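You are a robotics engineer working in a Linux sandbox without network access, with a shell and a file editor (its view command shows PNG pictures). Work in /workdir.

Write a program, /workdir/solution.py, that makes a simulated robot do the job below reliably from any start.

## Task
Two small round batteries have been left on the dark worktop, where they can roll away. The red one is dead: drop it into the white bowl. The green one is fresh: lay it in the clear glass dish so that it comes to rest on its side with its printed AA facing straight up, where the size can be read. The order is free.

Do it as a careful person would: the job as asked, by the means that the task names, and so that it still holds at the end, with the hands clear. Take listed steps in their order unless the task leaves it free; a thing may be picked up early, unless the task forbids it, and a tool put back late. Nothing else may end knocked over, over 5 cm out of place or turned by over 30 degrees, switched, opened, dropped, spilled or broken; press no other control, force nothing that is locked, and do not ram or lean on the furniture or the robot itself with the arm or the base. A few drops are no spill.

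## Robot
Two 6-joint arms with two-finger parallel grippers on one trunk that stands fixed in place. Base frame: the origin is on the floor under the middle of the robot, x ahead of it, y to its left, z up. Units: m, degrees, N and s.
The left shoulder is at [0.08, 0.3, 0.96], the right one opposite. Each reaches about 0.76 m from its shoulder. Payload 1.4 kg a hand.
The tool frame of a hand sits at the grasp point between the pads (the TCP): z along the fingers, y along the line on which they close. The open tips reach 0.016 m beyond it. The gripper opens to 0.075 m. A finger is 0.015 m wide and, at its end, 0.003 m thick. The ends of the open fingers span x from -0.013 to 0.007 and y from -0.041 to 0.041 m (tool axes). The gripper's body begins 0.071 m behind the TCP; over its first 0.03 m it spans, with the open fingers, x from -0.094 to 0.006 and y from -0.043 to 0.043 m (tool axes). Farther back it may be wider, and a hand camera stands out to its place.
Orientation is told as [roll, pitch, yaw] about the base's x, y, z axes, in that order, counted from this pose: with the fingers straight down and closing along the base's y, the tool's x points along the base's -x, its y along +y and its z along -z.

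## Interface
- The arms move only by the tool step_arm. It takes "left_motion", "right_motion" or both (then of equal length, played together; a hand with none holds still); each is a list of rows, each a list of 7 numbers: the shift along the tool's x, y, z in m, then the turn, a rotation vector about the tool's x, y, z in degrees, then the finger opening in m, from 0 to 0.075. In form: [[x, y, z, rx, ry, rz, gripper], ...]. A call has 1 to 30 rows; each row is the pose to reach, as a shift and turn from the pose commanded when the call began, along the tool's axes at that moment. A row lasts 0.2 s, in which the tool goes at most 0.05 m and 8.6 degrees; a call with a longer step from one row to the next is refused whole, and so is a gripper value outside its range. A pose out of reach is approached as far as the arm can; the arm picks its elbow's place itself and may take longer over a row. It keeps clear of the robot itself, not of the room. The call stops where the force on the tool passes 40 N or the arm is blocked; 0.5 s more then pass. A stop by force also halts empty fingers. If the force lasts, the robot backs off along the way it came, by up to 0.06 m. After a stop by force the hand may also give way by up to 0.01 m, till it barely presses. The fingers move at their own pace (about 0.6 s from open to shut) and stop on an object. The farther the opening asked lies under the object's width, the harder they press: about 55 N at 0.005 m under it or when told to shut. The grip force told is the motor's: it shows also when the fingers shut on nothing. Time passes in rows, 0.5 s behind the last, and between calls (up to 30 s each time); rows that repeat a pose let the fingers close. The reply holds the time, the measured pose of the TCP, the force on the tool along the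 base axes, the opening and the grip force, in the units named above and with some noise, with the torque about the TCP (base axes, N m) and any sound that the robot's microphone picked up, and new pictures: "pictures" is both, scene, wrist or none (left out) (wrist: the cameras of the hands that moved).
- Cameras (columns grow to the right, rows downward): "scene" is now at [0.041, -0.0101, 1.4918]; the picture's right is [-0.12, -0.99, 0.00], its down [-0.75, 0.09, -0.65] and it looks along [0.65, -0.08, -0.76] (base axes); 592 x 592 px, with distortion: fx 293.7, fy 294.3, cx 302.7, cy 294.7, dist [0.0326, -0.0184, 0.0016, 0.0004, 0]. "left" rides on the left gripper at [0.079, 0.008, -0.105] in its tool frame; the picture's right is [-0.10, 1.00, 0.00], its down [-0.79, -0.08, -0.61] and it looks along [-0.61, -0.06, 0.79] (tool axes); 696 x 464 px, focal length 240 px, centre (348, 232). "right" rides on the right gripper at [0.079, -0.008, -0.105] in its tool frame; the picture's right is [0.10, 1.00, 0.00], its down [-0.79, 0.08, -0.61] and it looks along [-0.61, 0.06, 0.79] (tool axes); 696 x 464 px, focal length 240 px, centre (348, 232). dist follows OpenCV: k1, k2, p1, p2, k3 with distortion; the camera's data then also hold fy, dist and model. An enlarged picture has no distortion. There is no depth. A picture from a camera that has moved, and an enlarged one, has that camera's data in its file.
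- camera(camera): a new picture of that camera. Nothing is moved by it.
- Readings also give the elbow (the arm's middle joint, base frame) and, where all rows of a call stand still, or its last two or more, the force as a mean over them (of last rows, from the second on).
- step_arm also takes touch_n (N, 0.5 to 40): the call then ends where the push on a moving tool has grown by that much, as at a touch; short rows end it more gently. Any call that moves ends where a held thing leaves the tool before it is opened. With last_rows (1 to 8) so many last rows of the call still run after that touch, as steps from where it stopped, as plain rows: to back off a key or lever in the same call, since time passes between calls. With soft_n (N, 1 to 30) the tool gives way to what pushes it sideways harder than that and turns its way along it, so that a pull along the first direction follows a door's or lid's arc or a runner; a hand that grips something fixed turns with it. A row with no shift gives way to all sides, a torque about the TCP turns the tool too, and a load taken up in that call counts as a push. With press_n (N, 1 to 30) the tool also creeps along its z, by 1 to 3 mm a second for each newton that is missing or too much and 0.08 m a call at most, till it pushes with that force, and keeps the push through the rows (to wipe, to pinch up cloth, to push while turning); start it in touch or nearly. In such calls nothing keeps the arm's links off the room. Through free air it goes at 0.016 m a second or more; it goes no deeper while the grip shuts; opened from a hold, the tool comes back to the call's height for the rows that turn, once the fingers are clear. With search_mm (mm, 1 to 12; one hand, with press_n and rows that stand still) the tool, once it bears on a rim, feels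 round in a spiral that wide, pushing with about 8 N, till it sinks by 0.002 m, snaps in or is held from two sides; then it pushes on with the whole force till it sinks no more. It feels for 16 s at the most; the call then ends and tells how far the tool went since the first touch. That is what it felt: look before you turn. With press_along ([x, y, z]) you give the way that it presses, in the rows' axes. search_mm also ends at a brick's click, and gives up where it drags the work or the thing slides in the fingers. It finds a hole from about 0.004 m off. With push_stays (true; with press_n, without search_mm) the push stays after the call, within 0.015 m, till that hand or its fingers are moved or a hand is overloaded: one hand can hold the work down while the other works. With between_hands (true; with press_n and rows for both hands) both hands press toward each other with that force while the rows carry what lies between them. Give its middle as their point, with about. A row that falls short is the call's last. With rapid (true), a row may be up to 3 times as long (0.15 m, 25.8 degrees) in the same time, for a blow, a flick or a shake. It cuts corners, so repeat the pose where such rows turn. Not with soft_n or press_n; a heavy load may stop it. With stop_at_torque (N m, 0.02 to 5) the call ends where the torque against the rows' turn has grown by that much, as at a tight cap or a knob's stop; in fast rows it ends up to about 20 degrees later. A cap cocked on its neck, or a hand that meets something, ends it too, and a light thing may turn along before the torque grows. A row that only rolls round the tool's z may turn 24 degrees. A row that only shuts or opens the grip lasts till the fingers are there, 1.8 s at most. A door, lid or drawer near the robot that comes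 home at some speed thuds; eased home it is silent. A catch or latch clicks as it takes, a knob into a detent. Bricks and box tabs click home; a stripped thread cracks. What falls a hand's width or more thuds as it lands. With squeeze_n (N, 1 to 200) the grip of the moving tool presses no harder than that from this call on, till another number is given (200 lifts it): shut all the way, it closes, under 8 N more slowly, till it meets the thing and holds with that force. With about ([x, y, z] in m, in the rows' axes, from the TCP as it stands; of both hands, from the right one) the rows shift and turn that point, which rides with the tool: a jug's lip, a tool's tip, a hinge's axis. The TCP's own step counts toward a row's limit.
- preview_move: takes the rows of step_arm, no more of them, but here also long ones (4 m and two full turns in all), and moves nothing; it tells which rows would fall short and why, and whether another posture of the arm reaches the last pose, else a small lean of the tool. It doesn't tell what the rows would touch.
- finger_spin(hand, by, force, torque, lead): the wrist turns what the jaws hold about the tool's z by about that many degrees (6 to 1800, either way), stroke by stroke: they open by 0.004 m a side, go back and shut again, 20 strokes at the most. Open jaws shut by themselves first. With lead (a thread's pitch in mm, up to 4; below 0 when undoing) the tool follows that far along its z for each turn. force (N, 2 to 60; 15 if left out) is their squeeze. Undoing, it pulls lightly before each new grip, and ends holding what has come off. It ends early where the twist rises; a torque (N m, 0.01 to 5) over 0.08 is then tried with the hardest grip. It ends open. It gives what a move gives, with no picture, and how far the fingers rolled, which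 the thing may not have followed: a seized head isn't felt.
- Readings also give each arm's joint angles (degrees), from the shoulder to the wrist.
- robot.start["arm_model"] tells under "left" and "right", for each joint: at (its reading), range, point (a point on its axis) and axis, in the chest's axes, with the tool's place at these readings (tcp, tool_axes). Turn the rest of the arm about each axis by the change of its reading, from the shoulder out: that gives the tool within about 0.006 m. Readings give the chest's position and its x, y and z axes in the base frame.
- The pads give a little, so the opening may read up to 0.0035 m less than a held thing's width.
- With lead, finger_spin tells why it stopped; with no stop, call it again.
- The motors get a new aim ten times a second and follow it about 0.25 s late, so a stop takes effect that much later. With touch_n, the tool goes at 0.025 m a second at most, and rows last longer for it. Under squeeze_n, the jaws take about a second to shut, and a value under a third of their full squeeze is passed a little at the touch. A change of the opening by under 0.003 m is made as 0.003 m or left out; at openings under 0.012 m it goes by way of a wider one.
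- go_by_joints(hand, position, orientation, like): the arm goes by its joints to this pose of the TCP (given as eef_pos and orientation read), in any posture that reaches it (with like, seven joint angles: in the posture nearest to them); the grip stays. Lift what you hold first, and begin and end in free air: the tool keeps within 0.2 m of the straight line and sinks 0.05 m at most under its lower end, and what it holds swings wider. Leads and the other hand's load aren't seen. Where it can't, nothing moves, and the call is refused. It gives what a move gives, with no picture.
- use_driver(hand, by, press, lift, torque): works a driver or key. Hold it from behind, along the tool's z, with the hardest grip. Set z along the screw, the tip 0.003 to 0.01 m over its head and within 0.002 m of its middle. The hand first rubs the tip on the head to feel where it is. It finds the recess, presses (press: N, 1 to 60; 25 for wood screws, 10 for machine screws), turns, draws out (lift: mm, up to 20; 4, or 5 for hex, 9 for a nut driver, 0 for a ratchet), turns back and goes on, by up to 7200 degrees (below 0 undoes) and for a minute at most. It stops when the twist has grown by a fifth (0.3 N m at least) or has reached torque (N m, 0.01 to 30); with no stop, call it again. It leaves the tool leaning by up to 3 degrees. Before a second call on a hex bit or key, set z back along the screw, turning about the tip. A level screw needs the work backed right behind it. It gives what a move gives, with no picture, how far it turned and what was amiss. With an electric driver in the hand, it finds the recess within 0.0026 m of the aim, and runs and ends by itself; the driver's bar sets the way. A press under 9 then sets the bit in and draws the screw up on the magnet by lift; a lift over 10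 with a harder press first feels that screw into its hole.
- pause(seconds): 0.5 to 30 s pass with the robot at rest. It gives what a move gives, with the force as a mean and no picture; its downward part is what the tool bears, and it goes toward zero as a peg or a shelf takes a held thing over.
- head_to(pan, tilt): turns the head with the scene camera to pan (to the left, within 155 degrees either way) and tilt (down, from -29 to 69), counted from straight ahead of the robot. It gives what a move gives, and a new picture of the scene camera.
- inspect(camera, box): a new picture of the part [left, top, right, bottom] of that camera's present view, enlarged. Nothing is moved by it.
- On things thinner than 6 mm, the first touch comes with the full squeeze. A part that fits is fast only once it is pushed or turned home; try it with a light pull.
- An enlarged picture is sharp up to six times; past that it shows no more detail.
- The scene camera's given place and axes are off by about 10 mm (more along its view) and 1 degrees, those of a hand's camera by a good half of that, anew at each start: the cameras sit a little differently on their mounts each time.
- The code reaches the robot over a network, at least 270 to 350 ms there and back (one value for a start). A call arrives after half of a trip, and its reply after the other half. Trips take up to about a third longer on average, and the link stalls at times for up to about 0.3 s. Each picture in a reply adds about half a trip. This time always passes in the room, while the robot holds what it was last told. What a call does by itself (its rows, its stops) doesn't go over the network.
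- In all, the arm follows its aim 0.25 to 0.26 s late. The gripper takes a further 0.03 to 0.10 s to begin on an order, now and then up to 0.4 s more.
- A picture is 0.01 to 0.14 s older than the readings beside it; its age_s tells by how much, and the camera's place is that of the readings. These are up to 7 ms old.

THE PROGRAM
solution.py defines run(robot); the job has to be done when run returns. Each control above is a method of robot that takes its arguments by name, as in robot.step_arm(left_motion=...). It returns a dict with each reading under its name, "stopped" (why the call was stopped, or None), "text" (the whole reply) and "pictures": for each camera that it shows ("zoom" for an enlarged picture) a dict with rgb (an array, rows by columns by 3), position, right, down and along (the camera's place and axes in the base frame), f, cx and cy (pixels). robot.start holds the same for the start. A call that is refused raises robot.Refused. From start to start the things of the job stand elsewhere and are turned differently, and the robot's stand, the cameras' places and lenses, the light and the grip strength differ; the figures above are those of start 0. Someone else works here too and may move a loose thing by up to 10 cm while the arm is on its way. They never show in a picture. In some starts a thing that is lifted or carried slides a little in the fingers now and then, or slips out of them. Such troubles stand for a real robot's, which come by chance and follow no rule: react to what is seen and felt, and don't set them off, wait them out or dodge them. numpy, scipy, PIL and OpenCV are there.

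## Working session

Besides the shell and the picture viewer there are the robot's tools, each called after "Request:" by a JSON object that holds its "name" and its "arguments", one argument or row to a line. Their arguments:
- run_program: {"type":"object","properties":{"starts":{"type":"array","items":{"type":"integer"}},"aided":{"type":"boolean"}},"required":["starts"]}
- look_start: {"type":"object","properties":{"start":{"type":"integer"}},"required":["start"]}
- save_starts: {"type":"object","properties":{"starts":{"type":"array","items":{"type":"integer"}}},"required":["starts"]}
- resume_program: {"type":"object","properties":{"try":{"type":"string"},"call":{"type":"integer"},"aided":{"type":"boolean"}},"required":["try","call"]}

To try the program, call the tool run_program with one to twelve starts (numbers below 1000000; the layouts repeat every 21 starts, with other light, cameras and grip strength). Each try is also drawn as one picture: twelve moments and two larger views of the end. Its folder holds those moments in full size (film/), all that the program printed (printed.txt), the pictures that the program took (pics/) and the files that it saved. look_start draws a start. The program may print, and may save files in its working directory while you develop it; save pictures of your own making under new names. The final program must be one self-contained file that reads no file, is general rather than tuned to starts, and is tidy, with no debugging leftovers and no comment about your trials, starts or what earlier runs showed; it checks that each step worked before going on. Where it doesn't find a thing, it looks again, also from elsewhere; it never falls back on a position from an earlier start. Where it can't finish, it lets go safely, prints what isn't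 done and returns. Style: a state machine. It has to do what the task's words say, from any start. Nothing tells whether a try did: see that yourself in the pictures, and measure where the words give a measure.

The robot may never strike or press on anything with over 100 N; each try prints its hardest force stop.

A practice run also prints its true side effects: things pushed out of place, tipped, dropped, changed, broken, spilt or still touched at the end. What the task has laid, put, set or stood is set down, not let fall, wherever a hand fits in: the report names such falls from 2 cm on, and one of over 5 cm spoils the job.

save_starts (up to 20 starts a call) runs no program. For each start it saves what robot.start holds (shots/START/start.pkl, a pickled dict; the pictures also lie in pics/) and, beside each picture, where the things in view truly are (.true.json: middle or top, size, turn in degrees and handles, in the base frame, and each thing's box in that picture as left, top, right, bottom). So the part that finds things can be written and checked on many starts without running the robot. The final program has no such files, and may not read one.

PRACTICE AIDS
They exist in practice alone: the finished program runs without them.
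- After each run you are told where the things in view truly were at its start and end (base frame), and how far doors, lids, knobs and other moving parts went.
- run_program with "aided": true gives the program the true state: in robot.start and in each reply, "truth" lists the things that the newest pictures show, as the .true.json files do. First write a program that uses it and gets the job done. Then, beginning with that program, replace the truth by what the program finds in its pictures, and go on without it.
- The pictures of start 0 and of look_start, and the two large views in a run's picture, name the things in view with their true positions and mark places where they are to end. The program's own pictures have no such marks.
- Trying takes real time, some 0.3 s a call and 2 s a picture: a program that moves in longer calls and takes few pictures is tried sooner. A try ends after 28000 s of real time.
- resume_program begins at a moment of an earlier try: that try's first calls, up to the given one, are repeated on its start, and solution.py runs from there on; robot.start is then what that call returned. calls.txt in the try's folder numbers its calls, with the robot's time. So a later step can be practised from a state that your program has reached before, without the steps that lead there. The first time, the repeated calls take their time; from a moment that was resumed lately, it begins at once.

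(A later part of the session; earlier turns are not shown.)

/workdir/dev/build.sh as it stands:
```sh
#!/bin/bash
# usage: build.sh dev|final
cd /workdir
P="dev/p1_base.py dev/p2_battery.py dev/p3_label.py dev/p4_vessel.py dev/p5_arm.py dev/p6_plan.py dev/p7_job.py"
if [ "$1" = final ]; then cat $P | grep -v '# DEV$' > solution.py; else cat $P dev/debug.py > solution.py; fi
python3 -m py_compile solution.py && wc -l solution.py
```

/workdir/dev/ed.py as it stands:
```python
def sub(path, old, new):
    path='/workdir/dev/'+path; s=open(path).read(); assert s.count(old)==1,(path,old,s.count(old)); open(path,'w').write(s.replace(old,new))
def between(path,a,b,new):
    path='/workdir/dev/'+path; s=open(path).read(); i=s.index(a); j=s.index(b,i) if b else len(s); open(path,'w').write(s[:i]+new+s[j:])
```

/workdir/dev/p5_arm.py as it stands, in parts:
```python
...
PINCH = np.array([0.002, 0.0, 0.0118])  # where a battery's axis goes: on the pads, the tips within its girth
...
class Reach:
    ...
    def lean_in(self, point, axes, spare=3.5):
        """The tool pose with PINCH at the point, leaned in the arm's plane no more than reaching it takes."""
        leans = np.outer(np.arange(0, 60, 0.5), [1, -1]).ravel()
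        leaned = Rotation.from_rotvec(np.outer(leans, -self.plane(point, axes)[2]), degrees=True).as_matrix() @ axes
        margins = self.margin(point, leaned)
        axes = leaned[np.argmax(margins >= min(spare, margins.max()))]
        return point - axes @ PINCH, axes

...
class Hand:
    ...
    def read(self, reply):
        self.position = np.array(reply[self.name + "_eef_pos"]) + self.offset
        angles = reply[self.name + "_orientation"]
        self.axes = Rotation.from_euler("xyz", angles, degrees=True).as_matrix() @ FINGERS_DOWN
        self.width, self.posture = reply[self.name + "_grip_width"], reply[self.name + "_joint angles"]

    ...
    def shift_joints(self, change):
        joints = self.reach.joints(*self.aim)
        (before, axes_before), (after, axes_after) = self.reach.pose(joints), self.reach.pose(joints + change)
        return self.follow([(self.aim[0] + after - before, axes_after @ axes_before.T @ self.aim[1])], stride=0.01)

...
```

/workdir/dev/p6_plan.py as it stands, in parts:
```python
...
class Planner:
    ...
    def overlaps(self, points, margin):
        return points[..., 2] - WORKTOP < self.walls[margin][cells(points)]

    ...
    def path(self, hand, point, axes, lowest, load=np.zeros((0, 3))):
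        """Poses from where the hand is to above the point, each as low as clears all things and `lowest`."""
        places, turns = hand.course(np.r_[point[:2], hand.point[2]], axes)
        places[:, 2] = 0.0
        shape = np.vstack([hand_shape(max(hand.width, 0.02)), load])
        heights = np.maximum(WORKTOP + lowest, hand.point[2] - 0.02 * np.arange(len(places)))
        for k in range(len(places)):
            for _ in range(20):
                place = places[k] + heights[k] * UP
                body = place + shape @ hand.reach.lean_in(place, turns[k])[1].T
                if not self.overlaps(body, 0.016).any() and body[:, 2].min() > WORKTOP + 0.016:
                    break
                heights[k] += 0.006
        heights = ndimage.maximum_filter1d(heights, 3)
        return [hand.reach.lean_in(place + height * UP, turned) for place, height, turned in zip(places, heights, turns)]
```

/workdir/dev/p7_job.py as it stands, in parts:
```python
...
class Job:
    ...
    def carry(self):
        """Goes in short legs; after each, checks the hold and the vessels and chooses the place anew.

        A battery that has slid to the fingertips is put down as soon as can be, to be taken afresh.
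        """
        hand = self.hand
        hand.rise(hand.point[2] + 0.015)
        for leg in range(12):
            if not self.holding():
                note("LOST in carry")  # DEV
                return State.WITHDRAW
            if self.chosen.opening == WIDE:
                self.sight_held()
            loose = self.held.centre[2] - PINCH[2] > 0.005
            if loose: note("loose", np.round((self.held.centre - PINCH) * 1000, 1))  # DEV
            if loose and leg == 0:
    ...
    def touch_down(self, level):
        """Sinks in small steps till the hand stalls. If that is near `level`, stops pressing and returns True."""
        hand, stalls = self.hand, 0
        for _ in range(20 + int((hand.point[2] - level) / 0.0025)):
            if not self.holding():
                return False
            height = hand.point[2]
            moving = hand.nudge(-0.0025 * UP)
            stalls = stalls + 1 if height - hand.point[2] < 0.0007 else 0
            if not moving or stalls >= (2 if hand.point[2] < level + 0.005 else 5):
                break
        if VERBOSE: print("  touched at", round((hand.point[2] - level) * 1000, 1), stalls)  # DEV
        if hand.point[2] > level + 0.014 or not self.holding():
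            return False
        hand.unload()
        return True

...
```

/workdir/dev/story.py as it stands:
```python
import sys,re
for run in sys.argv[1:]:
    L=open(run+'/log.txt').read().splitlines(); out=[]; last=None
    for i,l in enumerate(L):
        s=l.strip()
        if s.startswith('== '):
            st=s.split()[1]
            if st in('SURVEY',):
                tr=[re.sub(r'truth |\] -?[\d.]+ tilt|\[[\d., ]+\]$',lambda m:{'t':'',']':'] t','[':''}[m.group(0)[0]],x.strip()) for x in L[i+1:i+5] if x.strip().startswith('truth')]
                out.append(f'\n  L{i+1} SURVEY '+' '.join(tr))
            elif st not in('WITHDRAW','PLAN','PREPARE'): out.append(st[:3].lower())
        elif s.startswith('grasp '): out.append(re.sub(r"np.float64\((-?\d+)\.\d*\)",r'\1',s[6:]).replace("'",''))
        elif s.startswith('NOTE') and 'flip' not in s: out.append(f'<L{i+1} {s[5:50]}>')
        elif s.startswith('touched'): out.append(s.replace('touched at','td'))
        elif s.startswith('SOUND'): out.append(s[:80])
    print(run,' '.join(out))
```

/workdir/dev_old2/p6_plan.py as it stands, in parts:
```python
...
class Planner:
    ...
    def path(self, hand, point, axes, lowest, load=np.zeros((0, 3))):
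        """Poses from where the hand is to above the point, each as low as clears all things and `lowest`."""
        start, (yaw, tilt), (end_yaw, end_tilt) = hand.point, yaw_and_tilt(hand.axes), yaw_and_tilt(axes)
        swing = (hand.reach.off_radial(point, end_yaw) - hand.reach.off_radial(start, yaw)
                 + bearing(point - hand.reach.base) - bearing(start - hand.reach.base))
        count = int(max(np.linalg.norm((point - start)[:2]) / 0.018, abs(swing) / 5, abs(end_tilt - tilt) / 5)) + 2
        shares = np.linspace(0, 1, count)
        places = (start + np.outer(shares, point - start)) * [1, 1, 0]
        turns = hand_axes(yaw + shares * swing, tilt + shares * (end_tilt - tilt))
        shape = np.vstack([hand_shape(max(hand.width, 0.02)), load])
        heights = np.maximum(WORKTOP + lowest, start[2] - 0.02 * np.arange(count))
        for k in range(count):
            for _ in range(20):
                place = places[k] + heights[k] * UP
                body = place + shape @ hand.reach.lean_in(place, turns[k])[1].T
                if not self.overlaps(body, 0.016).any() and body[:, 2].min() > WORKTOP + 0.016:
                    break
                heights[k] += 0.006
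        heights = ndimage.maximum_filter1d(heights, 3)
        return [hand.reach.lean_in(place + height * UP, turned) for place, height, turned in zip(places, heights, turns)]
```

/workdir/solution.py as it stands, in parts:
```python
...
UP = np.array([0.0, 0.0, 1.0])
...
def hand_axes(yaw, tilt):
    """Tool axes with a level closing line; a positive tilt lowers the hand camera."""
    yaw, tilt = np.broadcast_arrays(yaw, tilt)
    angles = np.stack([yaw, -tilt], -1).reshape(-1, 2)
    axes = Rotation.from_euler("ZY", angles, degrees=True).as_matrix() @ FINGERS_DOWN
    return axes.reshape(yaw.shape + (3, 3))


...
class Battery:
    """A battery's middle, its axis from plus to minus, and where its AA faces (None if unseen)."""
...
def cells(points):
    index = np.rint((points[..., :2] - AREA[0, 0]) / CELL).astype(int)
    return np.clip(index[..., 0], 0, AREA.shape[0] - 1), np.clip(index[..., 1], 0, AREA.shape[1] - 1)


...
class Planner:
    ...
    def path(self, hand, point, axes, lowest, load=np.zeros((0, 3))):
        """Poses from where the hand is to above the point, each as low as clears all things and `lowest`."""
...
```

```bash
cd /workdir; python3 dev/story.py runs/017_*; for r in runs/017_*; do grep "truth" $r/log.txt | tail -2 | tr '\n' ' '; echo; done; n=$(grep -n "passed its limit\|the force on the tool" runs/017_start124/log.txt | head -1 | cut -d: -f1); sed -n "$((n-45)),$((n+14))p" runs/017_start124/log.txt | grep -v "^      tv\|label" | sed -E 's/play \[[^]]*\]//; s/ +/ /g' | cut -c1-190
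```

```text
runs/017_start119 
  L16 SURVEY [0.517, -0.068, 0.912] t 0  [0.588, -0.081, 0.912] t 0  (right, 0, 36, 0.036) 4.76 10 app 
  L54 SURVEY [0.517, -0.068, 0.912] t 0  [0.588, -0.081, 0.912] t 0  (right, 0, 38, 0.036) 4.8 10 app gra <L93 FAIL red grasp 1083> 
  L101 SURVEY [0.517, -0.068, 0.912] t 0  [0.574, -0.021, 0.912] t 99  (left, 30, 38, 0.045) 2.83 10 app gra car rel 
  L195 SURVEY [0.517, -0.068, 0.912] t 0  [0.567, 0.135, 0.919] t 91  (right, 90, 41, 0.068) 2.77 18 app gra car rel td -0.3 2 
  L337 SURVEY [0.576, -0.104, 0.912] t 13  [0.567, 0.135, 0.919] t 91  (right, 90, 43, 0.068) 1.52 17 app gra car rel td -4.0 2 
  L459 SURVEY [0.542, -0.144, 0.912] t 39  [0.567, 0.135, 0.919] t 91  (right, 90, 28, 0.068) 0.3 17 app gra car rel td 2.5 2 
  L584 SURVEY [0.61, -0.284, 0.917] t 39  [0.567, 0.135, 0.919] t 91  fin
runs/017_start120 
  L16 SURVEY [0.563, -0.008, 0.912] t 0  [0.501, 0.075, 0.912] t 0  (left, 180, 15, 0.036) 0.43 13 app gra car rel 
  L107 SURVEY [0.563, -0.008, 0.912] t 0  [0.54, 0.291, 0.919] t 13  (right, 90, 43, 0.068) 3.62 21 app gra car rel td 0.5 2 
  L235 SURVEY [0.58, -0.076, 0.912] t 13  [0.54, 0.291, 0.919] t 13  (right, 90, 43, 0.068) 2.33 21 app gra car rel td 1.1 2 
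  L354 SURVEY [0.541, -0.115, 0.912] t 39  [0.54, 0.291, 0.919] t 13  (right, 90, 33, 0.068) 0.38 21 app gra car rel td 1.7 2 
  L482 SURVEY [0.656, -0.26, 0.917] t 39  [0.54, 0.291, 0.919] t 13  fin
runs/017_start121 
  L16 SURVEY [0.472, 0.042, 0.912] t 0  [0.539, 0.082, 0.912] t 0  (left, 0, 20, 0.036) 0.44 21 app 
  L57 SURVEY [0.472, 0.042, 0.912] t 0  [0.539, 0.082, 0.912] t 0  (left, 0, 23, 0.036) 0.44 19 app gra <L99 FAIL red grasp 1083> 
  L107 SURVEY [0.472, 0.042, 0.912] t 0  [0.579, 0.022, 0.912] t 42  (left, 0, 43, 0.036) 0.68 18 app gra car rel 
  L200 SURVEY [0.472, 0.042, 0.912] t 0  [0.537, 0.296, 0.919] t 63  (left, -90, 12, 0.068) 1.66 33 app gra car <L273 loose [-0.9  0.2  5.3]> rel td 1.4 2 
  L311 SURVEY [0.475, 0.042, 0.912] t 7  [0.537, 0.296, 0.919] t 63  (left, -90, 15, 0.068) 0.97 32 app gra car rel td 11.6 5 
  L443 SURVEY [0.441, -0.196, 0.917] t 39  [0.537, 0.296, 0.919] t 63  fin
runs/017_start122 
  L16 SURVEY [0.439, 0.028, 0.912] t 0  [0.484, -0.034, 0.912] t 0  (left, 90, 30, 0.068) 0.49 17 app gra car rel 
  L128 SURVEY [0.422, 0.093, 0.912] t 138  [0.507, 0.206, 0.919] t 23  (right, 90, 43, 0.068) 4.63 26 app 
  L168 SURVEY [0.422, 0.093, 0.912] t 138  [0.507, 0.206, 0.919] t 23  (left, -90, 2, 0.068) 5.23 26 app gra car rel td 7.4 5 
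  L320 SURVEY [0.461, -0.113, 0.912] t 122  [0.507, 0.206, 0.919] t 23  (right, -90, -7, 0.068) 4.64 25 app gra car rel td 8.8 5 
  L467 SURVEY [0.496, 0.052, 0.912] t 64  [0.507, 0.206, 0.919] t 23  (left, -90, 18, 0.068) 2.64 25 app gra car rel td 8.2 5 
  L601 SURVEY [0.463, -0.113, 0.912] t 38  [0.507, 0.206, 0.919] t 23  (right, -90, 0, 0.068) 1.86 26 app (right, -90, 0, 0.068) 4.83 26 app gra car rel td 9.2 5 
  L764 SURVEY [0.496, 0.05, 0.912] t 7  [0.507, 0.206, 0.919] t 23  (left, -90, 20, 0.068) 1.77 26 app gra car rel td 6.7 5 
  L905 SURVEY [0.503, -0.031, 0.912] t 39  [0.507, 0.206, 0.919] t 23  (right, -90, 23, 0.068) 0.16 25 app gra car rel td 1.2 2 
  L1038 SURVEY [0.55, -0.257, 0.917] t 36  [0.507, 0.206, 0.919] t 23  fin
runs/017_start123 
  L16 SURVEY [0.48, -0.027, 0.912] t 0  [0.519, 0.071, 0.912] t 0  (left, 170, 30, 0.039) 0.72 16 app gra car rel 
  L115 SURVEY [0.48, -0.027, 0.912] t 0  [0.528, 0.195, 0.919] t 22  (right, -90, 15, 0.068) 1.49 26 app 
  L156 SURVEY [0.48, -0.027, 0.912] t 0  [0.528, 0.195, 0.919] t 22  (right, -90, 20, 0.068) 1.54 25 app gra car rel td 2.9 2 
  L286 SURVEY [0.469, -0.114, 0.912] t 13  [0.528, 0.195, 0.919] t 22  (right, -90, 7, 0.068) 0.3 25 app gra car rel td 2.9 2 
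  L425 SURVEY [0.572, -0.265, 0.917] t 39  [0.528, 0.195, 0.919] t 22  fin
runs/017_start124 
  L16 SURVEY [0.429, 0.061, 0.912] t 0  [0.567, 0.18, 0.912] t 0  (left, -90, 23, 0.068) 0.42 28 app gra <L85 FAIL red grasp 1093> 
  L92 SURVEY [0.429, 0.061, 0.912] t 0  [0.57, 0.111, 0.912] t 1  (left, -90, 33, 0.068) 0.49 28 app gra car rel 
  L187 SURVEY [0.429, 0.061, 0.912] t 0  [0.482, 0.32, 0.919] t 1  (left, 90, 25, 0.068) 1.48 35 app gra car <L262 STOP stopped in row 2 (left hand): the held t> <L267 LOST in carry> 
  L276 SURVEY [0.427, 0.063, 0.912] t 0  [0.482, 0.32, 0.919] t 1  (left, 90, 25, 0.068) 1.48 35 app gra <L329 STOP stopped in row 2 (left hand): the force > <L330 FAIL green grasp 1079> 
  L339 SURVEY [0.427, 0.063, 0.912] t 0  [0.482, 0.32, 0.919] t 1  (left, 90, 36, 0.068) 1.53 35 app gra car rel td 2.5 2 
  L491 SURVEY [0.465, 0.043, 0.912] t 13  [0.482, 0.32, 0.919] t 1  (right, 90, 38, 0.068) 0.27 35 app 
  L532 SURVEY [0.465, 0.043, 0.912] t 13  [0.482, 0.32, 0.919] t 1  (right, 90, 38, 0.068) 0.28 35 app gra car rel td -6.4 2 
  L686 SURVEY [0.458, -0.196, 0.917] t 39  [0.482, 0.32, 0.919] t 1  fin
runs/017_start125 
  L16 SURVEY [0.583, -0.062, 0.912] t 0  [0.515, -0.019, 0.912] t 0  (left, 0, 30, 0.036) 0.47 19 app gra <L61 FAIL red grasp 1083> 
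  L69 SURVEY [0.583, -0.062, 0.912] t 0  [0.598, 0.027, 0.912] t 134  (left, 0, 41, 0.036) 0.59 19 app gra car rel 
  L170 SURVEY [0.583, -0.062, 0.912] t 0  [0.529, 0.229, 0.919] t 139  (right, 170, 28, 0.039) 4.39 24 app 
  L210 SURVEY [0.583, -0.062, 0.912] t 0  [0.529, 0.229, 0.919] t 139  (right, 160, 33, 0.041999999999999996) 4.58 23 app gra car rel td -0.4 2 
  L337 SURVEY [0.533, -0.07, 0.912] t 13  [0.529, 0.229, 0.919] t 139  (right, 90, 38, 0.068) 0.28 25 app gra car rel td -0.3 2 
  L458 SURVEY [0.439, -0.204, 0.917] t 39  [0.529, 0.229, 0.919] t 139  fin
      truth [0.61, -0.284, 0.917] -90.0 tilt 39 [0.907, 0.927]       truth [0.567, 0.135, 0.919] -11.0 tilt 91 [0.912, 0.927] 
      truth [0.656, -0.26, 0.917] -90.0 tilt 39 [0.907, 0.927]       truth [0.54, 0.291, 0.919] 178.0 tilt 13 [0.911, 0.928] 
      truth [0.441, -0.196, 0.917] 29.0 tilt 39 [0.907, 0.927]       truth [0.537, 0.296, 0.919] -3.0 tilt 63 [0.91, 0.929] 
      truth [0.55, -0.257, 0.917] 90.0 tilt 36 [0.907, 0.927]       truth [0.507, 0.206, 0.919] -102.0 tilt 23 [0.91, 0.929] 
      truth [0.572, -0.265, 0.917] 90.0 tilt 39 [0.907, 0.927]       truth [0.528, 0.195, 0.919] 164.0 tilt 22 [0.91, 0.929] 
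      truth [0.458, -0.196, 0.917] -90.0 tilt 39 [0.907, 0.927]       truth [0.482, 0.32, 0.919] 93.0 tilt 1 [0.912, 0.927] 
      truth [0.439, -0.204, 0.917] -77.0 tilt 39 [0.907, 0.927]       truth [0.529, 0.229, 0.919] -18.0 tilt 139 [0.909, 0.929] 
 # 89 inspect scene
 # 90 inspect scene
 fit green [427.7 54.9 911.4] 171.0 0.013 0.86 False caps 2.3
 roll 45.7 True
== PLAN green
 truth [0.427, 0.063, 0.912] 171.0 tilt 0 [0.905, 0.92]
 truth [0.482, 0.32, 0.919] 93.0 tilt 1 [0.912, 0.927]
 grasp ('left', 90, np.float64(25.714285714285715), 0.068) 1.48 35
== APPROACH green
 truth [0.427, 0.063, 0.912] 171.0 tilt 0 [0.905, 0.92]
 truth [0.482, 0.32, 0.919] 93.0 tilt 1 [0.912, 0.927]
 l 209.8 30 [429. 56.8 992.5] q [ 28.56 35.56 52.32 82.37 66.44 -67.79] lag [ 0.1 0.39 -0.03 0.18 -0.54 -0.55] [-8.4, 4.8, -5.0] 0.0685
 # 92 camera scene
 vessel white bowl [0.468 0.292] 0.38 old 0.34
 vessel glass dish [ 0.464 -0.214] 0.55 old 0.55
 # 93 inspect left
 fit green [427.8 54.8 911.4] 168.4 0.025 0.79 False caps 3.56
 fit green [427.8 54.7 911.2] 168.4 0.025 0.79 True caps 3.56
 roll 47.0 True
 offset left [-0.004 -0.003 0.003]
 offset left [-0.004 -0.003 0.003]
== GRASP green
 truth [0.427, 0.063, 0.912] 171.0 tilt 0 [0.905, 0.92]
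 truth [0.482, 0.32, 0.919] 93.0 tilt 1 [0.912, 0.927]
 l 214.6 6 [426.4 53.5 946.5] q [ 28.63 35.5 63.19 74.16 64.92 -71.24] lag [ 0.07 0.74 0.01 -0.06 -0.47 -0.47] [-2.9, 1.5, 0.0] 0.0685
 # 95 inspect left
 fit green [426.6 53.8 912. ] 167.5 0.007 0.93 False caps 3.31
 roll 46.9 True
 in tool [14.7 -1.2 31.2] True
 l 218.9 3 [424.5 55.1 921.6] q [ 28.73 34.7 70.06 68.32 65.29 -72.14] lag [ 0.23 -0.63 -0.23 -0.02 0.27 -0.25] [5.6, -1.9, 0.6] 0.0685
 l 220.1 2 [425.6 54.2 926.7] q [ 28.86 35.01 68.38 69.59 65.53 -71.98] lag [ 0.11 0.49 -0.24 0.1 0.02 0.24] [-5.0, 2.7, -1.5] 0.0685
 # 98 inspect left
 fit green [426.1 53.9 912.6] 168.3 -0.009 0.95 False caps 3.86
 roll 47.2 True
 in tool [ 4.9 -1.2 13. ] True
NOTE STOP stopped in row 2 (left hand): the force on the tool passed its limit at 40 N (the readings are from after the stop); the commanded pose is now the measured one []
NOTE FAIL green grasp 1079
== WITHDRAW green
 truth [0.427, 0.063, 0.912] 171.0 tilt 0 [0.905, 0.92]
 truth [0.482, 0.32, 0.919] 93.0 tilt 1 [0.912, 0.927]
 l 225.7 12 [ 428.3 52.8 1018.8] q [ 28.84 34.83 47.79 85.55 65.57 -71.22] lag [ 0.06 -0.65 -0.35 0.32 -0.05 0.09] [-2.7, 0.8, -3.6] 0.0685
 anchor [ 428. 53.4 1019.4] [ 0.06 -0.01 0.17 -0.25 0.02 -0. ]
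 l 233.6 30 [ 271.2 457.8 1098.8] q [-36.47 -7.86 82.59 80.41 91.32 2.83] lag [-0.53 0.11 -0.38 0.17 -0.05 -0.12] [-0.6, -2.2, -1.8] 0.0685
== SURVEY green
 truth [0.427, 0.063, 0.912] 171.0 tilt 0 [0.905, 0.92]
 truth [0.482, 0.32, 0.919] 93.0 tilt 1 [0.912, 0.927]
```

```bash
cd /workdir; grep -n "truth \[0.4[0-9]*, 0.0\|^== \| grasp " runs/017_start122/log.txt | sed -n '1,22p' | cut -c1-90; echo; sed -n '128,1045p' runs/017_start122/log.txt | grep -v "0.507, 0.206" | grep "^== \(SURV\|APP\|REL\)\|roll\|grasp \|touched\|label" | sed -E 's/ +/ /g; s/np.float64//' | awk '{printf "%s |", $0; if ($0 ~ /^==/) printf "\n"}' | cut -c1-900 | sed -E 's/label (-?[0-9]+)\.[0-9]* (0\.[0-9]{4})[0-9e-]*/L\2/g; s/place \[[^]]*\] /P/g'
```

```text
1:== PREPARE None
2:      truth [0.439, 0.028, 0.912] 15.0 tilt 0 [0.905, 0.919]
16:== SURVEY None
17:      truth [0.439, 0.028, 0.912] 15.0 tilt 0 [0.905, 0.919]
32:== PLAN None
33:      truth [0.439, 0.028, 0.912] 15.0 tilt 0 [0.905, 0.919]
37:  grasp ('left', 90, np.float64(30.85714285714286), 0.068) 0.49 17
38:== APPROACH red
39:      truth [0.439, 0.028, 0.912] 15.0 tilt 0 [0.905, 0.919]
52:== GRASP red
53:      truth [0.422, 0.093, 0.912] 14.0 tilt 138 [0.902, 0.922]
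88:== CARRY red
89:      truth [0.422, 0.093, 0.912] 14.0 tilt 138 [0.902, 0.922]
114:== RELEASE red
115:      truth [0.422, 0.093, 0.912] 14.0 tilt 138 [0.902, 0.922]
121:== WITHDRAW red
122:      truth [0.422, 0.093, 0.912] 14.0 tilt 138 [0.902, 0.922]
128:== SURVEY red
129:      truth [0.422, 0.093, 0.912] 14.0 tilt 138 [0.902, 0.922]
141:== PLAN red
142:      truth [0.422, 0.093, 0.912] 14.0 tilt 138 [0.902, 0.922]
146:  grasp ('right', 90, np.float64(43.714285714285715), 0.068) 4.63 26

== SURVEY red |
label 154.907631512153 2.874101422004234e-07 | roll 153.7 False | grasp ('right', 90, (43.714285714285715), 0.068) 4.63 26 |== APPROACH green |
label 158.18870164319137 1.885085569658728e-08 | roll 153.8 False |== SURVEY green |
label 154.89373988780122 3.3272508370618497e-07 | roll 153.7 False | grasp ('left', -90, (2.5714285714285716), 0.068) 5.23 26 |== APPROACH green |
label 151.82474603772724 1.3358953250898082e-06 | roll 153.8 False |label 151.82658860192961 2.6019121643399174e-06 | roll 153.8 False |L0.0001 | roll 153.8 False |L0.0006 | roll 168.8 True |L0.0009 | roll 169.5 True |L0.0010 | roll 170.5 True |L0.0018 | roll 172.9 True | P[-75. 41.1] 6.17 roll 134.7 |L0.0017 | roll 150.9 True | P[-75. 41.1] 6.12 roll 134.6 |L0.0014 | roll 133.7 True | P[-75. 38.6] 6.04 roll 136.2 |== RELEASE green |
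 touched at 7.4 5 |L0.0014 | roll 135.1 True |L0.0093 | roll 154.9 True |== SURVEY green |
label 153.27169493506736 1.340097538362163e-07 | roll 135.1 False | grasp ('right', -90, (-7.714285714285715), 0.068) 4.64 25 |== APPROACH green |
label 151.98993901124805 0.0 | roll 135.1 False |label 151.8603841965071 1.903747853049369e-08 | roll 135.1 False |label 151.90236095311585 7.995670672937962e-08 | roll 135.1 False |label 151.9127213136893 1.3311278685842726e-07 | roll 135.1 False |label 151.89884604622455 1.8939675057056985e-06 | roll 135.1 False |label 151.92976780907014 0.0 | roll 135.1 False |label 151.92702971611615 5.27343669336479e-08 | roll 135.1 False | P[ 0. 43.7] 4.26 roll 83.3 |label 151.86716069327863 2.032132891102609e-08 | roll 109.7 False | P[ 0. 43.7] 4.22 roll 83.3 |label 151.81549488333988 0.0 | roll 83.2 False | P[ 0. 43.7] 4.17 roll 82.7 |== RELEASE green |
 touched at 8.8 5 |label 151.82715323945283 1.7376679829745426e-08 | roll 82.3 False |label 151.82640101827914 1.1504203060662086e-07 | roll 82.3 False |== SURVEY green |
label 151.81574556308865 5.597785783629337e-08 | roll 82.3 False | grasp ('left', -90, (18.0), 0.068) 2.64 25 |== APPROACH green |
label 151.8080701767038 4.655285382164205e-10 | roll 82.3 False |label 151.81261112855415 3.1473254166996093e-09 | roll 82.3 False |label 151.80913068473933 1.6466949664259974e-08 | roll 82.3 False |label 151.81034843007006 1.2220263087681746e-08 | roll 82.3 False |label 151.81015203683233 4.7024210374473215e-09 | roll 82.0 False | P[-60. 43.7] 2.68 roll 56.7 |label 151.81052222118865 1.2164598969324619e-08 | roll 68.7 False | P[-60. 43.7] 2.63 roll 56.8 |label 151.80928911907728 6.052379166569415e-11 | roll 57.8 False | P[-60. 43.7] 2.6 roll 56.8 |== RELEASE green |
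 touched at 8.2 5 |label 151.8072444965132 2.491802269849527e-10 | roll 54.6 False |label 151.8190039439095 0.0 | roll 54.5 False |== SURVEY green |
label 152.59957728150647 2.3276819961126284e-06 | roll 54.6 False | grasp ('right', -90, (0.0), 0.068) 1.86 26 |== APPROACH green |
label 151.96915057267444 1.6937965378432078e-07 | roll 129.4 False | grasp ('right', -90, (0.0), 0.068) 4.83 26 |== APPROACH green |
label 151.96218496183903 4.021128885634356e-08 | roll 129.4 False |label 151.86035339341535 2.0594352602097456e-10 | roll 129.4 False |label 151.8774265509001 1.5394209942340335e-07 | roll 129.4 False |label 151.85581138973788 1.8499544440274677e-08 | roll 129.4 False |label 151.86194321195487 1.2907360891801153e-08 | roll 129.4 False |label 151.86908675792083 1.7183425351835757e-09 | roll 129.4 False | P[ 0. 43.7] 4.2 roll 85.6 |label 151.81633120668036 2.269892931266706e-09 | roll 103.9 False | P[ 0. 43.7] 4.15 roll 85.7 |label 151.8099699057635 3.45592531733678e-09 | roll 86.4 False | P[ 0. 43.7] 4.12 roll 85.4 |== RELEASE green |
 touched at 9.2 5 |label 151.82162168434974 0.0 | roll 84.3 False |label 151.82117363688818 1.0229217166066582e-07 | roll 84.3 False |== SURVEY green |
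L0.0030 | roll 38.8 True | grasp ('left', -90, (20.571428571428573), 0.068) 1.77 26 |== APPROACH green |
L0.0054 | roll 36.6 True |L0.0035 | roll 35.9 True |L0.0019 | roll 36.8 True |L0.0010 | roll 36.9 True |L0.0010 | roll 37.1 True |L0.0010 | roll 37.2 True |L0.0025 | roll 29.4 True | P[ 0. 43.7] 1.54 roll 6.5 |L0.0025 | roll 6.8 True | P[ 0. 43.7] 1.5 roll 5.5 |== RELEASE green |
 touched at 6.7 5 |L0.0025 | roll 4.6 True |L0.0027 | roll 3.8 True |== SURVEY green |
L0.0152 | roll 5.5 True | grasp ('right', -90, (23.142857142857146), 0.068) 0.16 25 |== APPROACH green |
L0.0190 | roll 3.7 True |L0.0172 | roll 3.1 True |L0.0143 | roll 4.2 True |L0.0133 | roll 4.0 True |L0.0136 | roll 2.4 True | P[ 0. 20.6] 0.16 roll 5.3 |L0.0134 | roll 4.4 True | P[ 0. 20.6] 0.11 roll 6.3 |L0.0147 | roll 6.2 True | P[ 0. 20.6] 0.03 roll 5.2 |== RELEASE green |
 touched at 1.2 2 |L0.0153 | roll 4.9 True |L0.0156 | roll 4.8 True |== SURVEY green |
```

```bash
cd /workdir; cp -r dev dev_old3; cat > /tmp/e.py <<'E'
import sys; sys.path.insert(0,'/workdir/dev')
from ed import *
sub('p5_arm.py','self.aim[1])], stride=0.01)','self.aim[1])], stride=0.004)')
sub('p7_job.py','level + 0.014 or','level + 0.02 or')
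E
python3 /tmp/e.py; dev/build.sh final; awk 'length>120{print FILENAME": "FNR": "$0}' dev/p[1-7]*.py | grep -v '# DEV$'; python3 -m pyflakes solution.py 2>&1 | head; grep -n "VERBOSE\|note(\|report(\|DEV\|traceback\|sys\." solution.py; python3 - <<'E'
import ast,re
s=open('/workdir/solution.py').read(); t=ast.parse(s)
names=set()
for n in ast.walk(t):
    if isinstance(n,(ast.FunctionDef,ast.ClassDef)): names.add(n.name)
    if isinstance(n,ast.Name) and isinstance(n.ctx,ast.Store): names.add(n.id)
    if isinstance(n,ast.Attribute) and isinstance(n.ctx,ast.Store): names.add(n.attr)
    if isinstance(n,ast.arg): names.add(n.arg)
print([n for n in names if len(re.findall(r'\b'+n+r'\b',s))<2])
for f in ast.walk(t):
    if isinstance(f,ast.FunctionDef):
        st={n.id for n in ast.walk(f) if isinstance(n,ast.Name) and isinstance(n.ctx,ast.Store)}|{a.arg for a in f.args.args}
        ld={n.id for n in ast.walk(f) if isinstance(n,ast.Name) and isinstance(n.ctx,ast.Load)}
        if st-ld-{'_','self'}: print(f.name,st-ld-{'_','self'})
E
```

```text
1323 solution.py
dev/p5_arm.py: 161:         return start + np.outer(shares, point - start), hand_axes(yaw + shares * swing, tilt + shares * (end_tilt - tilt))
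dev/p6_plan.py: 62: GRIPS += [(end + skew, NARROW + 0.0003 * abs(skew), (skew / 22) ** 2) for skew in range(-40, 41, 10) for end in (0, 180)]
dev/p6_plan.py: 188:                     sight_line = battery.centre + np.outer(np.linspace(0.2, 1, 25), axes @ (hand.camera.position - PINCH))
dev/p6_plan.py: 212:         return [hand.reach.lean_in(place + height * UP, turned) for place, height, turned in zip(places, heights, turns)]
dev/p7_job.py: 305:         places = [place for place in places if abs(place[1]) < 0.55 and place[0] < 0.8 and scene.inland[cells(place)] > 0]
dev/p7_job.py: 366:         return Battery(hand.position + hand.axes @ self.held.centre, hand.axes @ self.held.axis, hand.axes @ self.held.face)
python3.13: No module named pyflakes
['prepare', 'survey', 'back_off', 'approach', 'withdraw', 'release', 'search', 'carry', 'finish']
```

```bash
cd /workdir; cat > /tmp/e.py <<'E'
import sys; sys.path.insert(0,'/workdir/dev')
from ed import *
sub('p5_arm.py','''        return start + np.outer(shares, point - start), hand_axes(yaw + shares * swing, tilt + shares * (end_tilt - tilt))
''','''        turns = hand_axes(yaw + shares * swing, tilt + shares * (end_tilt - tilt))
        return start + np.outer(shares, point - start), turns
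''')
sub('p6_plan.py','''(skew / 22) ** 2) for skew in range(-40, 41, 10) for end in (0, 180)]''','''(skew / 22) ** 2)
          for skew in range(-40, 41, 10) for end in (0, 180)]''')
sub('p6_plan.py','''                    sight_line = battery.centre + np.outer(np.linspace(0.2, 1, 25), axes @ (hand.camera.position - PINCH))
                    cost += 0.6 * self.overlaps(sight_line, 0.002).any()
''','''                    sight_line = np.outer(np.linspace(0.2, 1, 25), axes @ (hand.camera.position - PINCH))
                    cost += 0.6 * self.overlaps(battery.centre + sight_line, 0.002).any()
''')
sub('p6_plan.py','''        heights = ndimage.maximum_filter1d(heights, 3)
        return [hand.reach.lean_in(place + height * UP, turned) for place, height, turned in zip(places, heights, turns)]''','''        places[:, 2] = ndimage.maximum_filter1d(heights, 3)
        return [hand.reach.lean_in(*stop) for stop in zip(places, turns)]''')
sub('p7_job.py','''        places = [place for place in places if abs(place[1]) < 0.55 and place[0] < 0.8 and scene.inland[cells(place)] > 0]
''','''        places = [place for place in places
                  if abs(place[1]) < 0.55 and place[0] < 0.8 and scene.inland[cells(place)] > 0]
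''')
sub('p7_job.py','''        hand = self.hand
        return Battery(hand.position + hand.axes @ self.held.centre, hand.axes @ self.held.axis, hand.axes @ self.held.face)
''','''        position, axes, held = self.hand.position, self.hand.axes, self.held
        return Battery(position + axes @ held.centre, axes @ held.axis, axes @ held.face)
''')
E
python3 /tmp/e.py; dev/build.sh final; awk 'length>120' solution.py; cp solution.py /tmp/final_v1.py
```

```text
1326 solution.py
```

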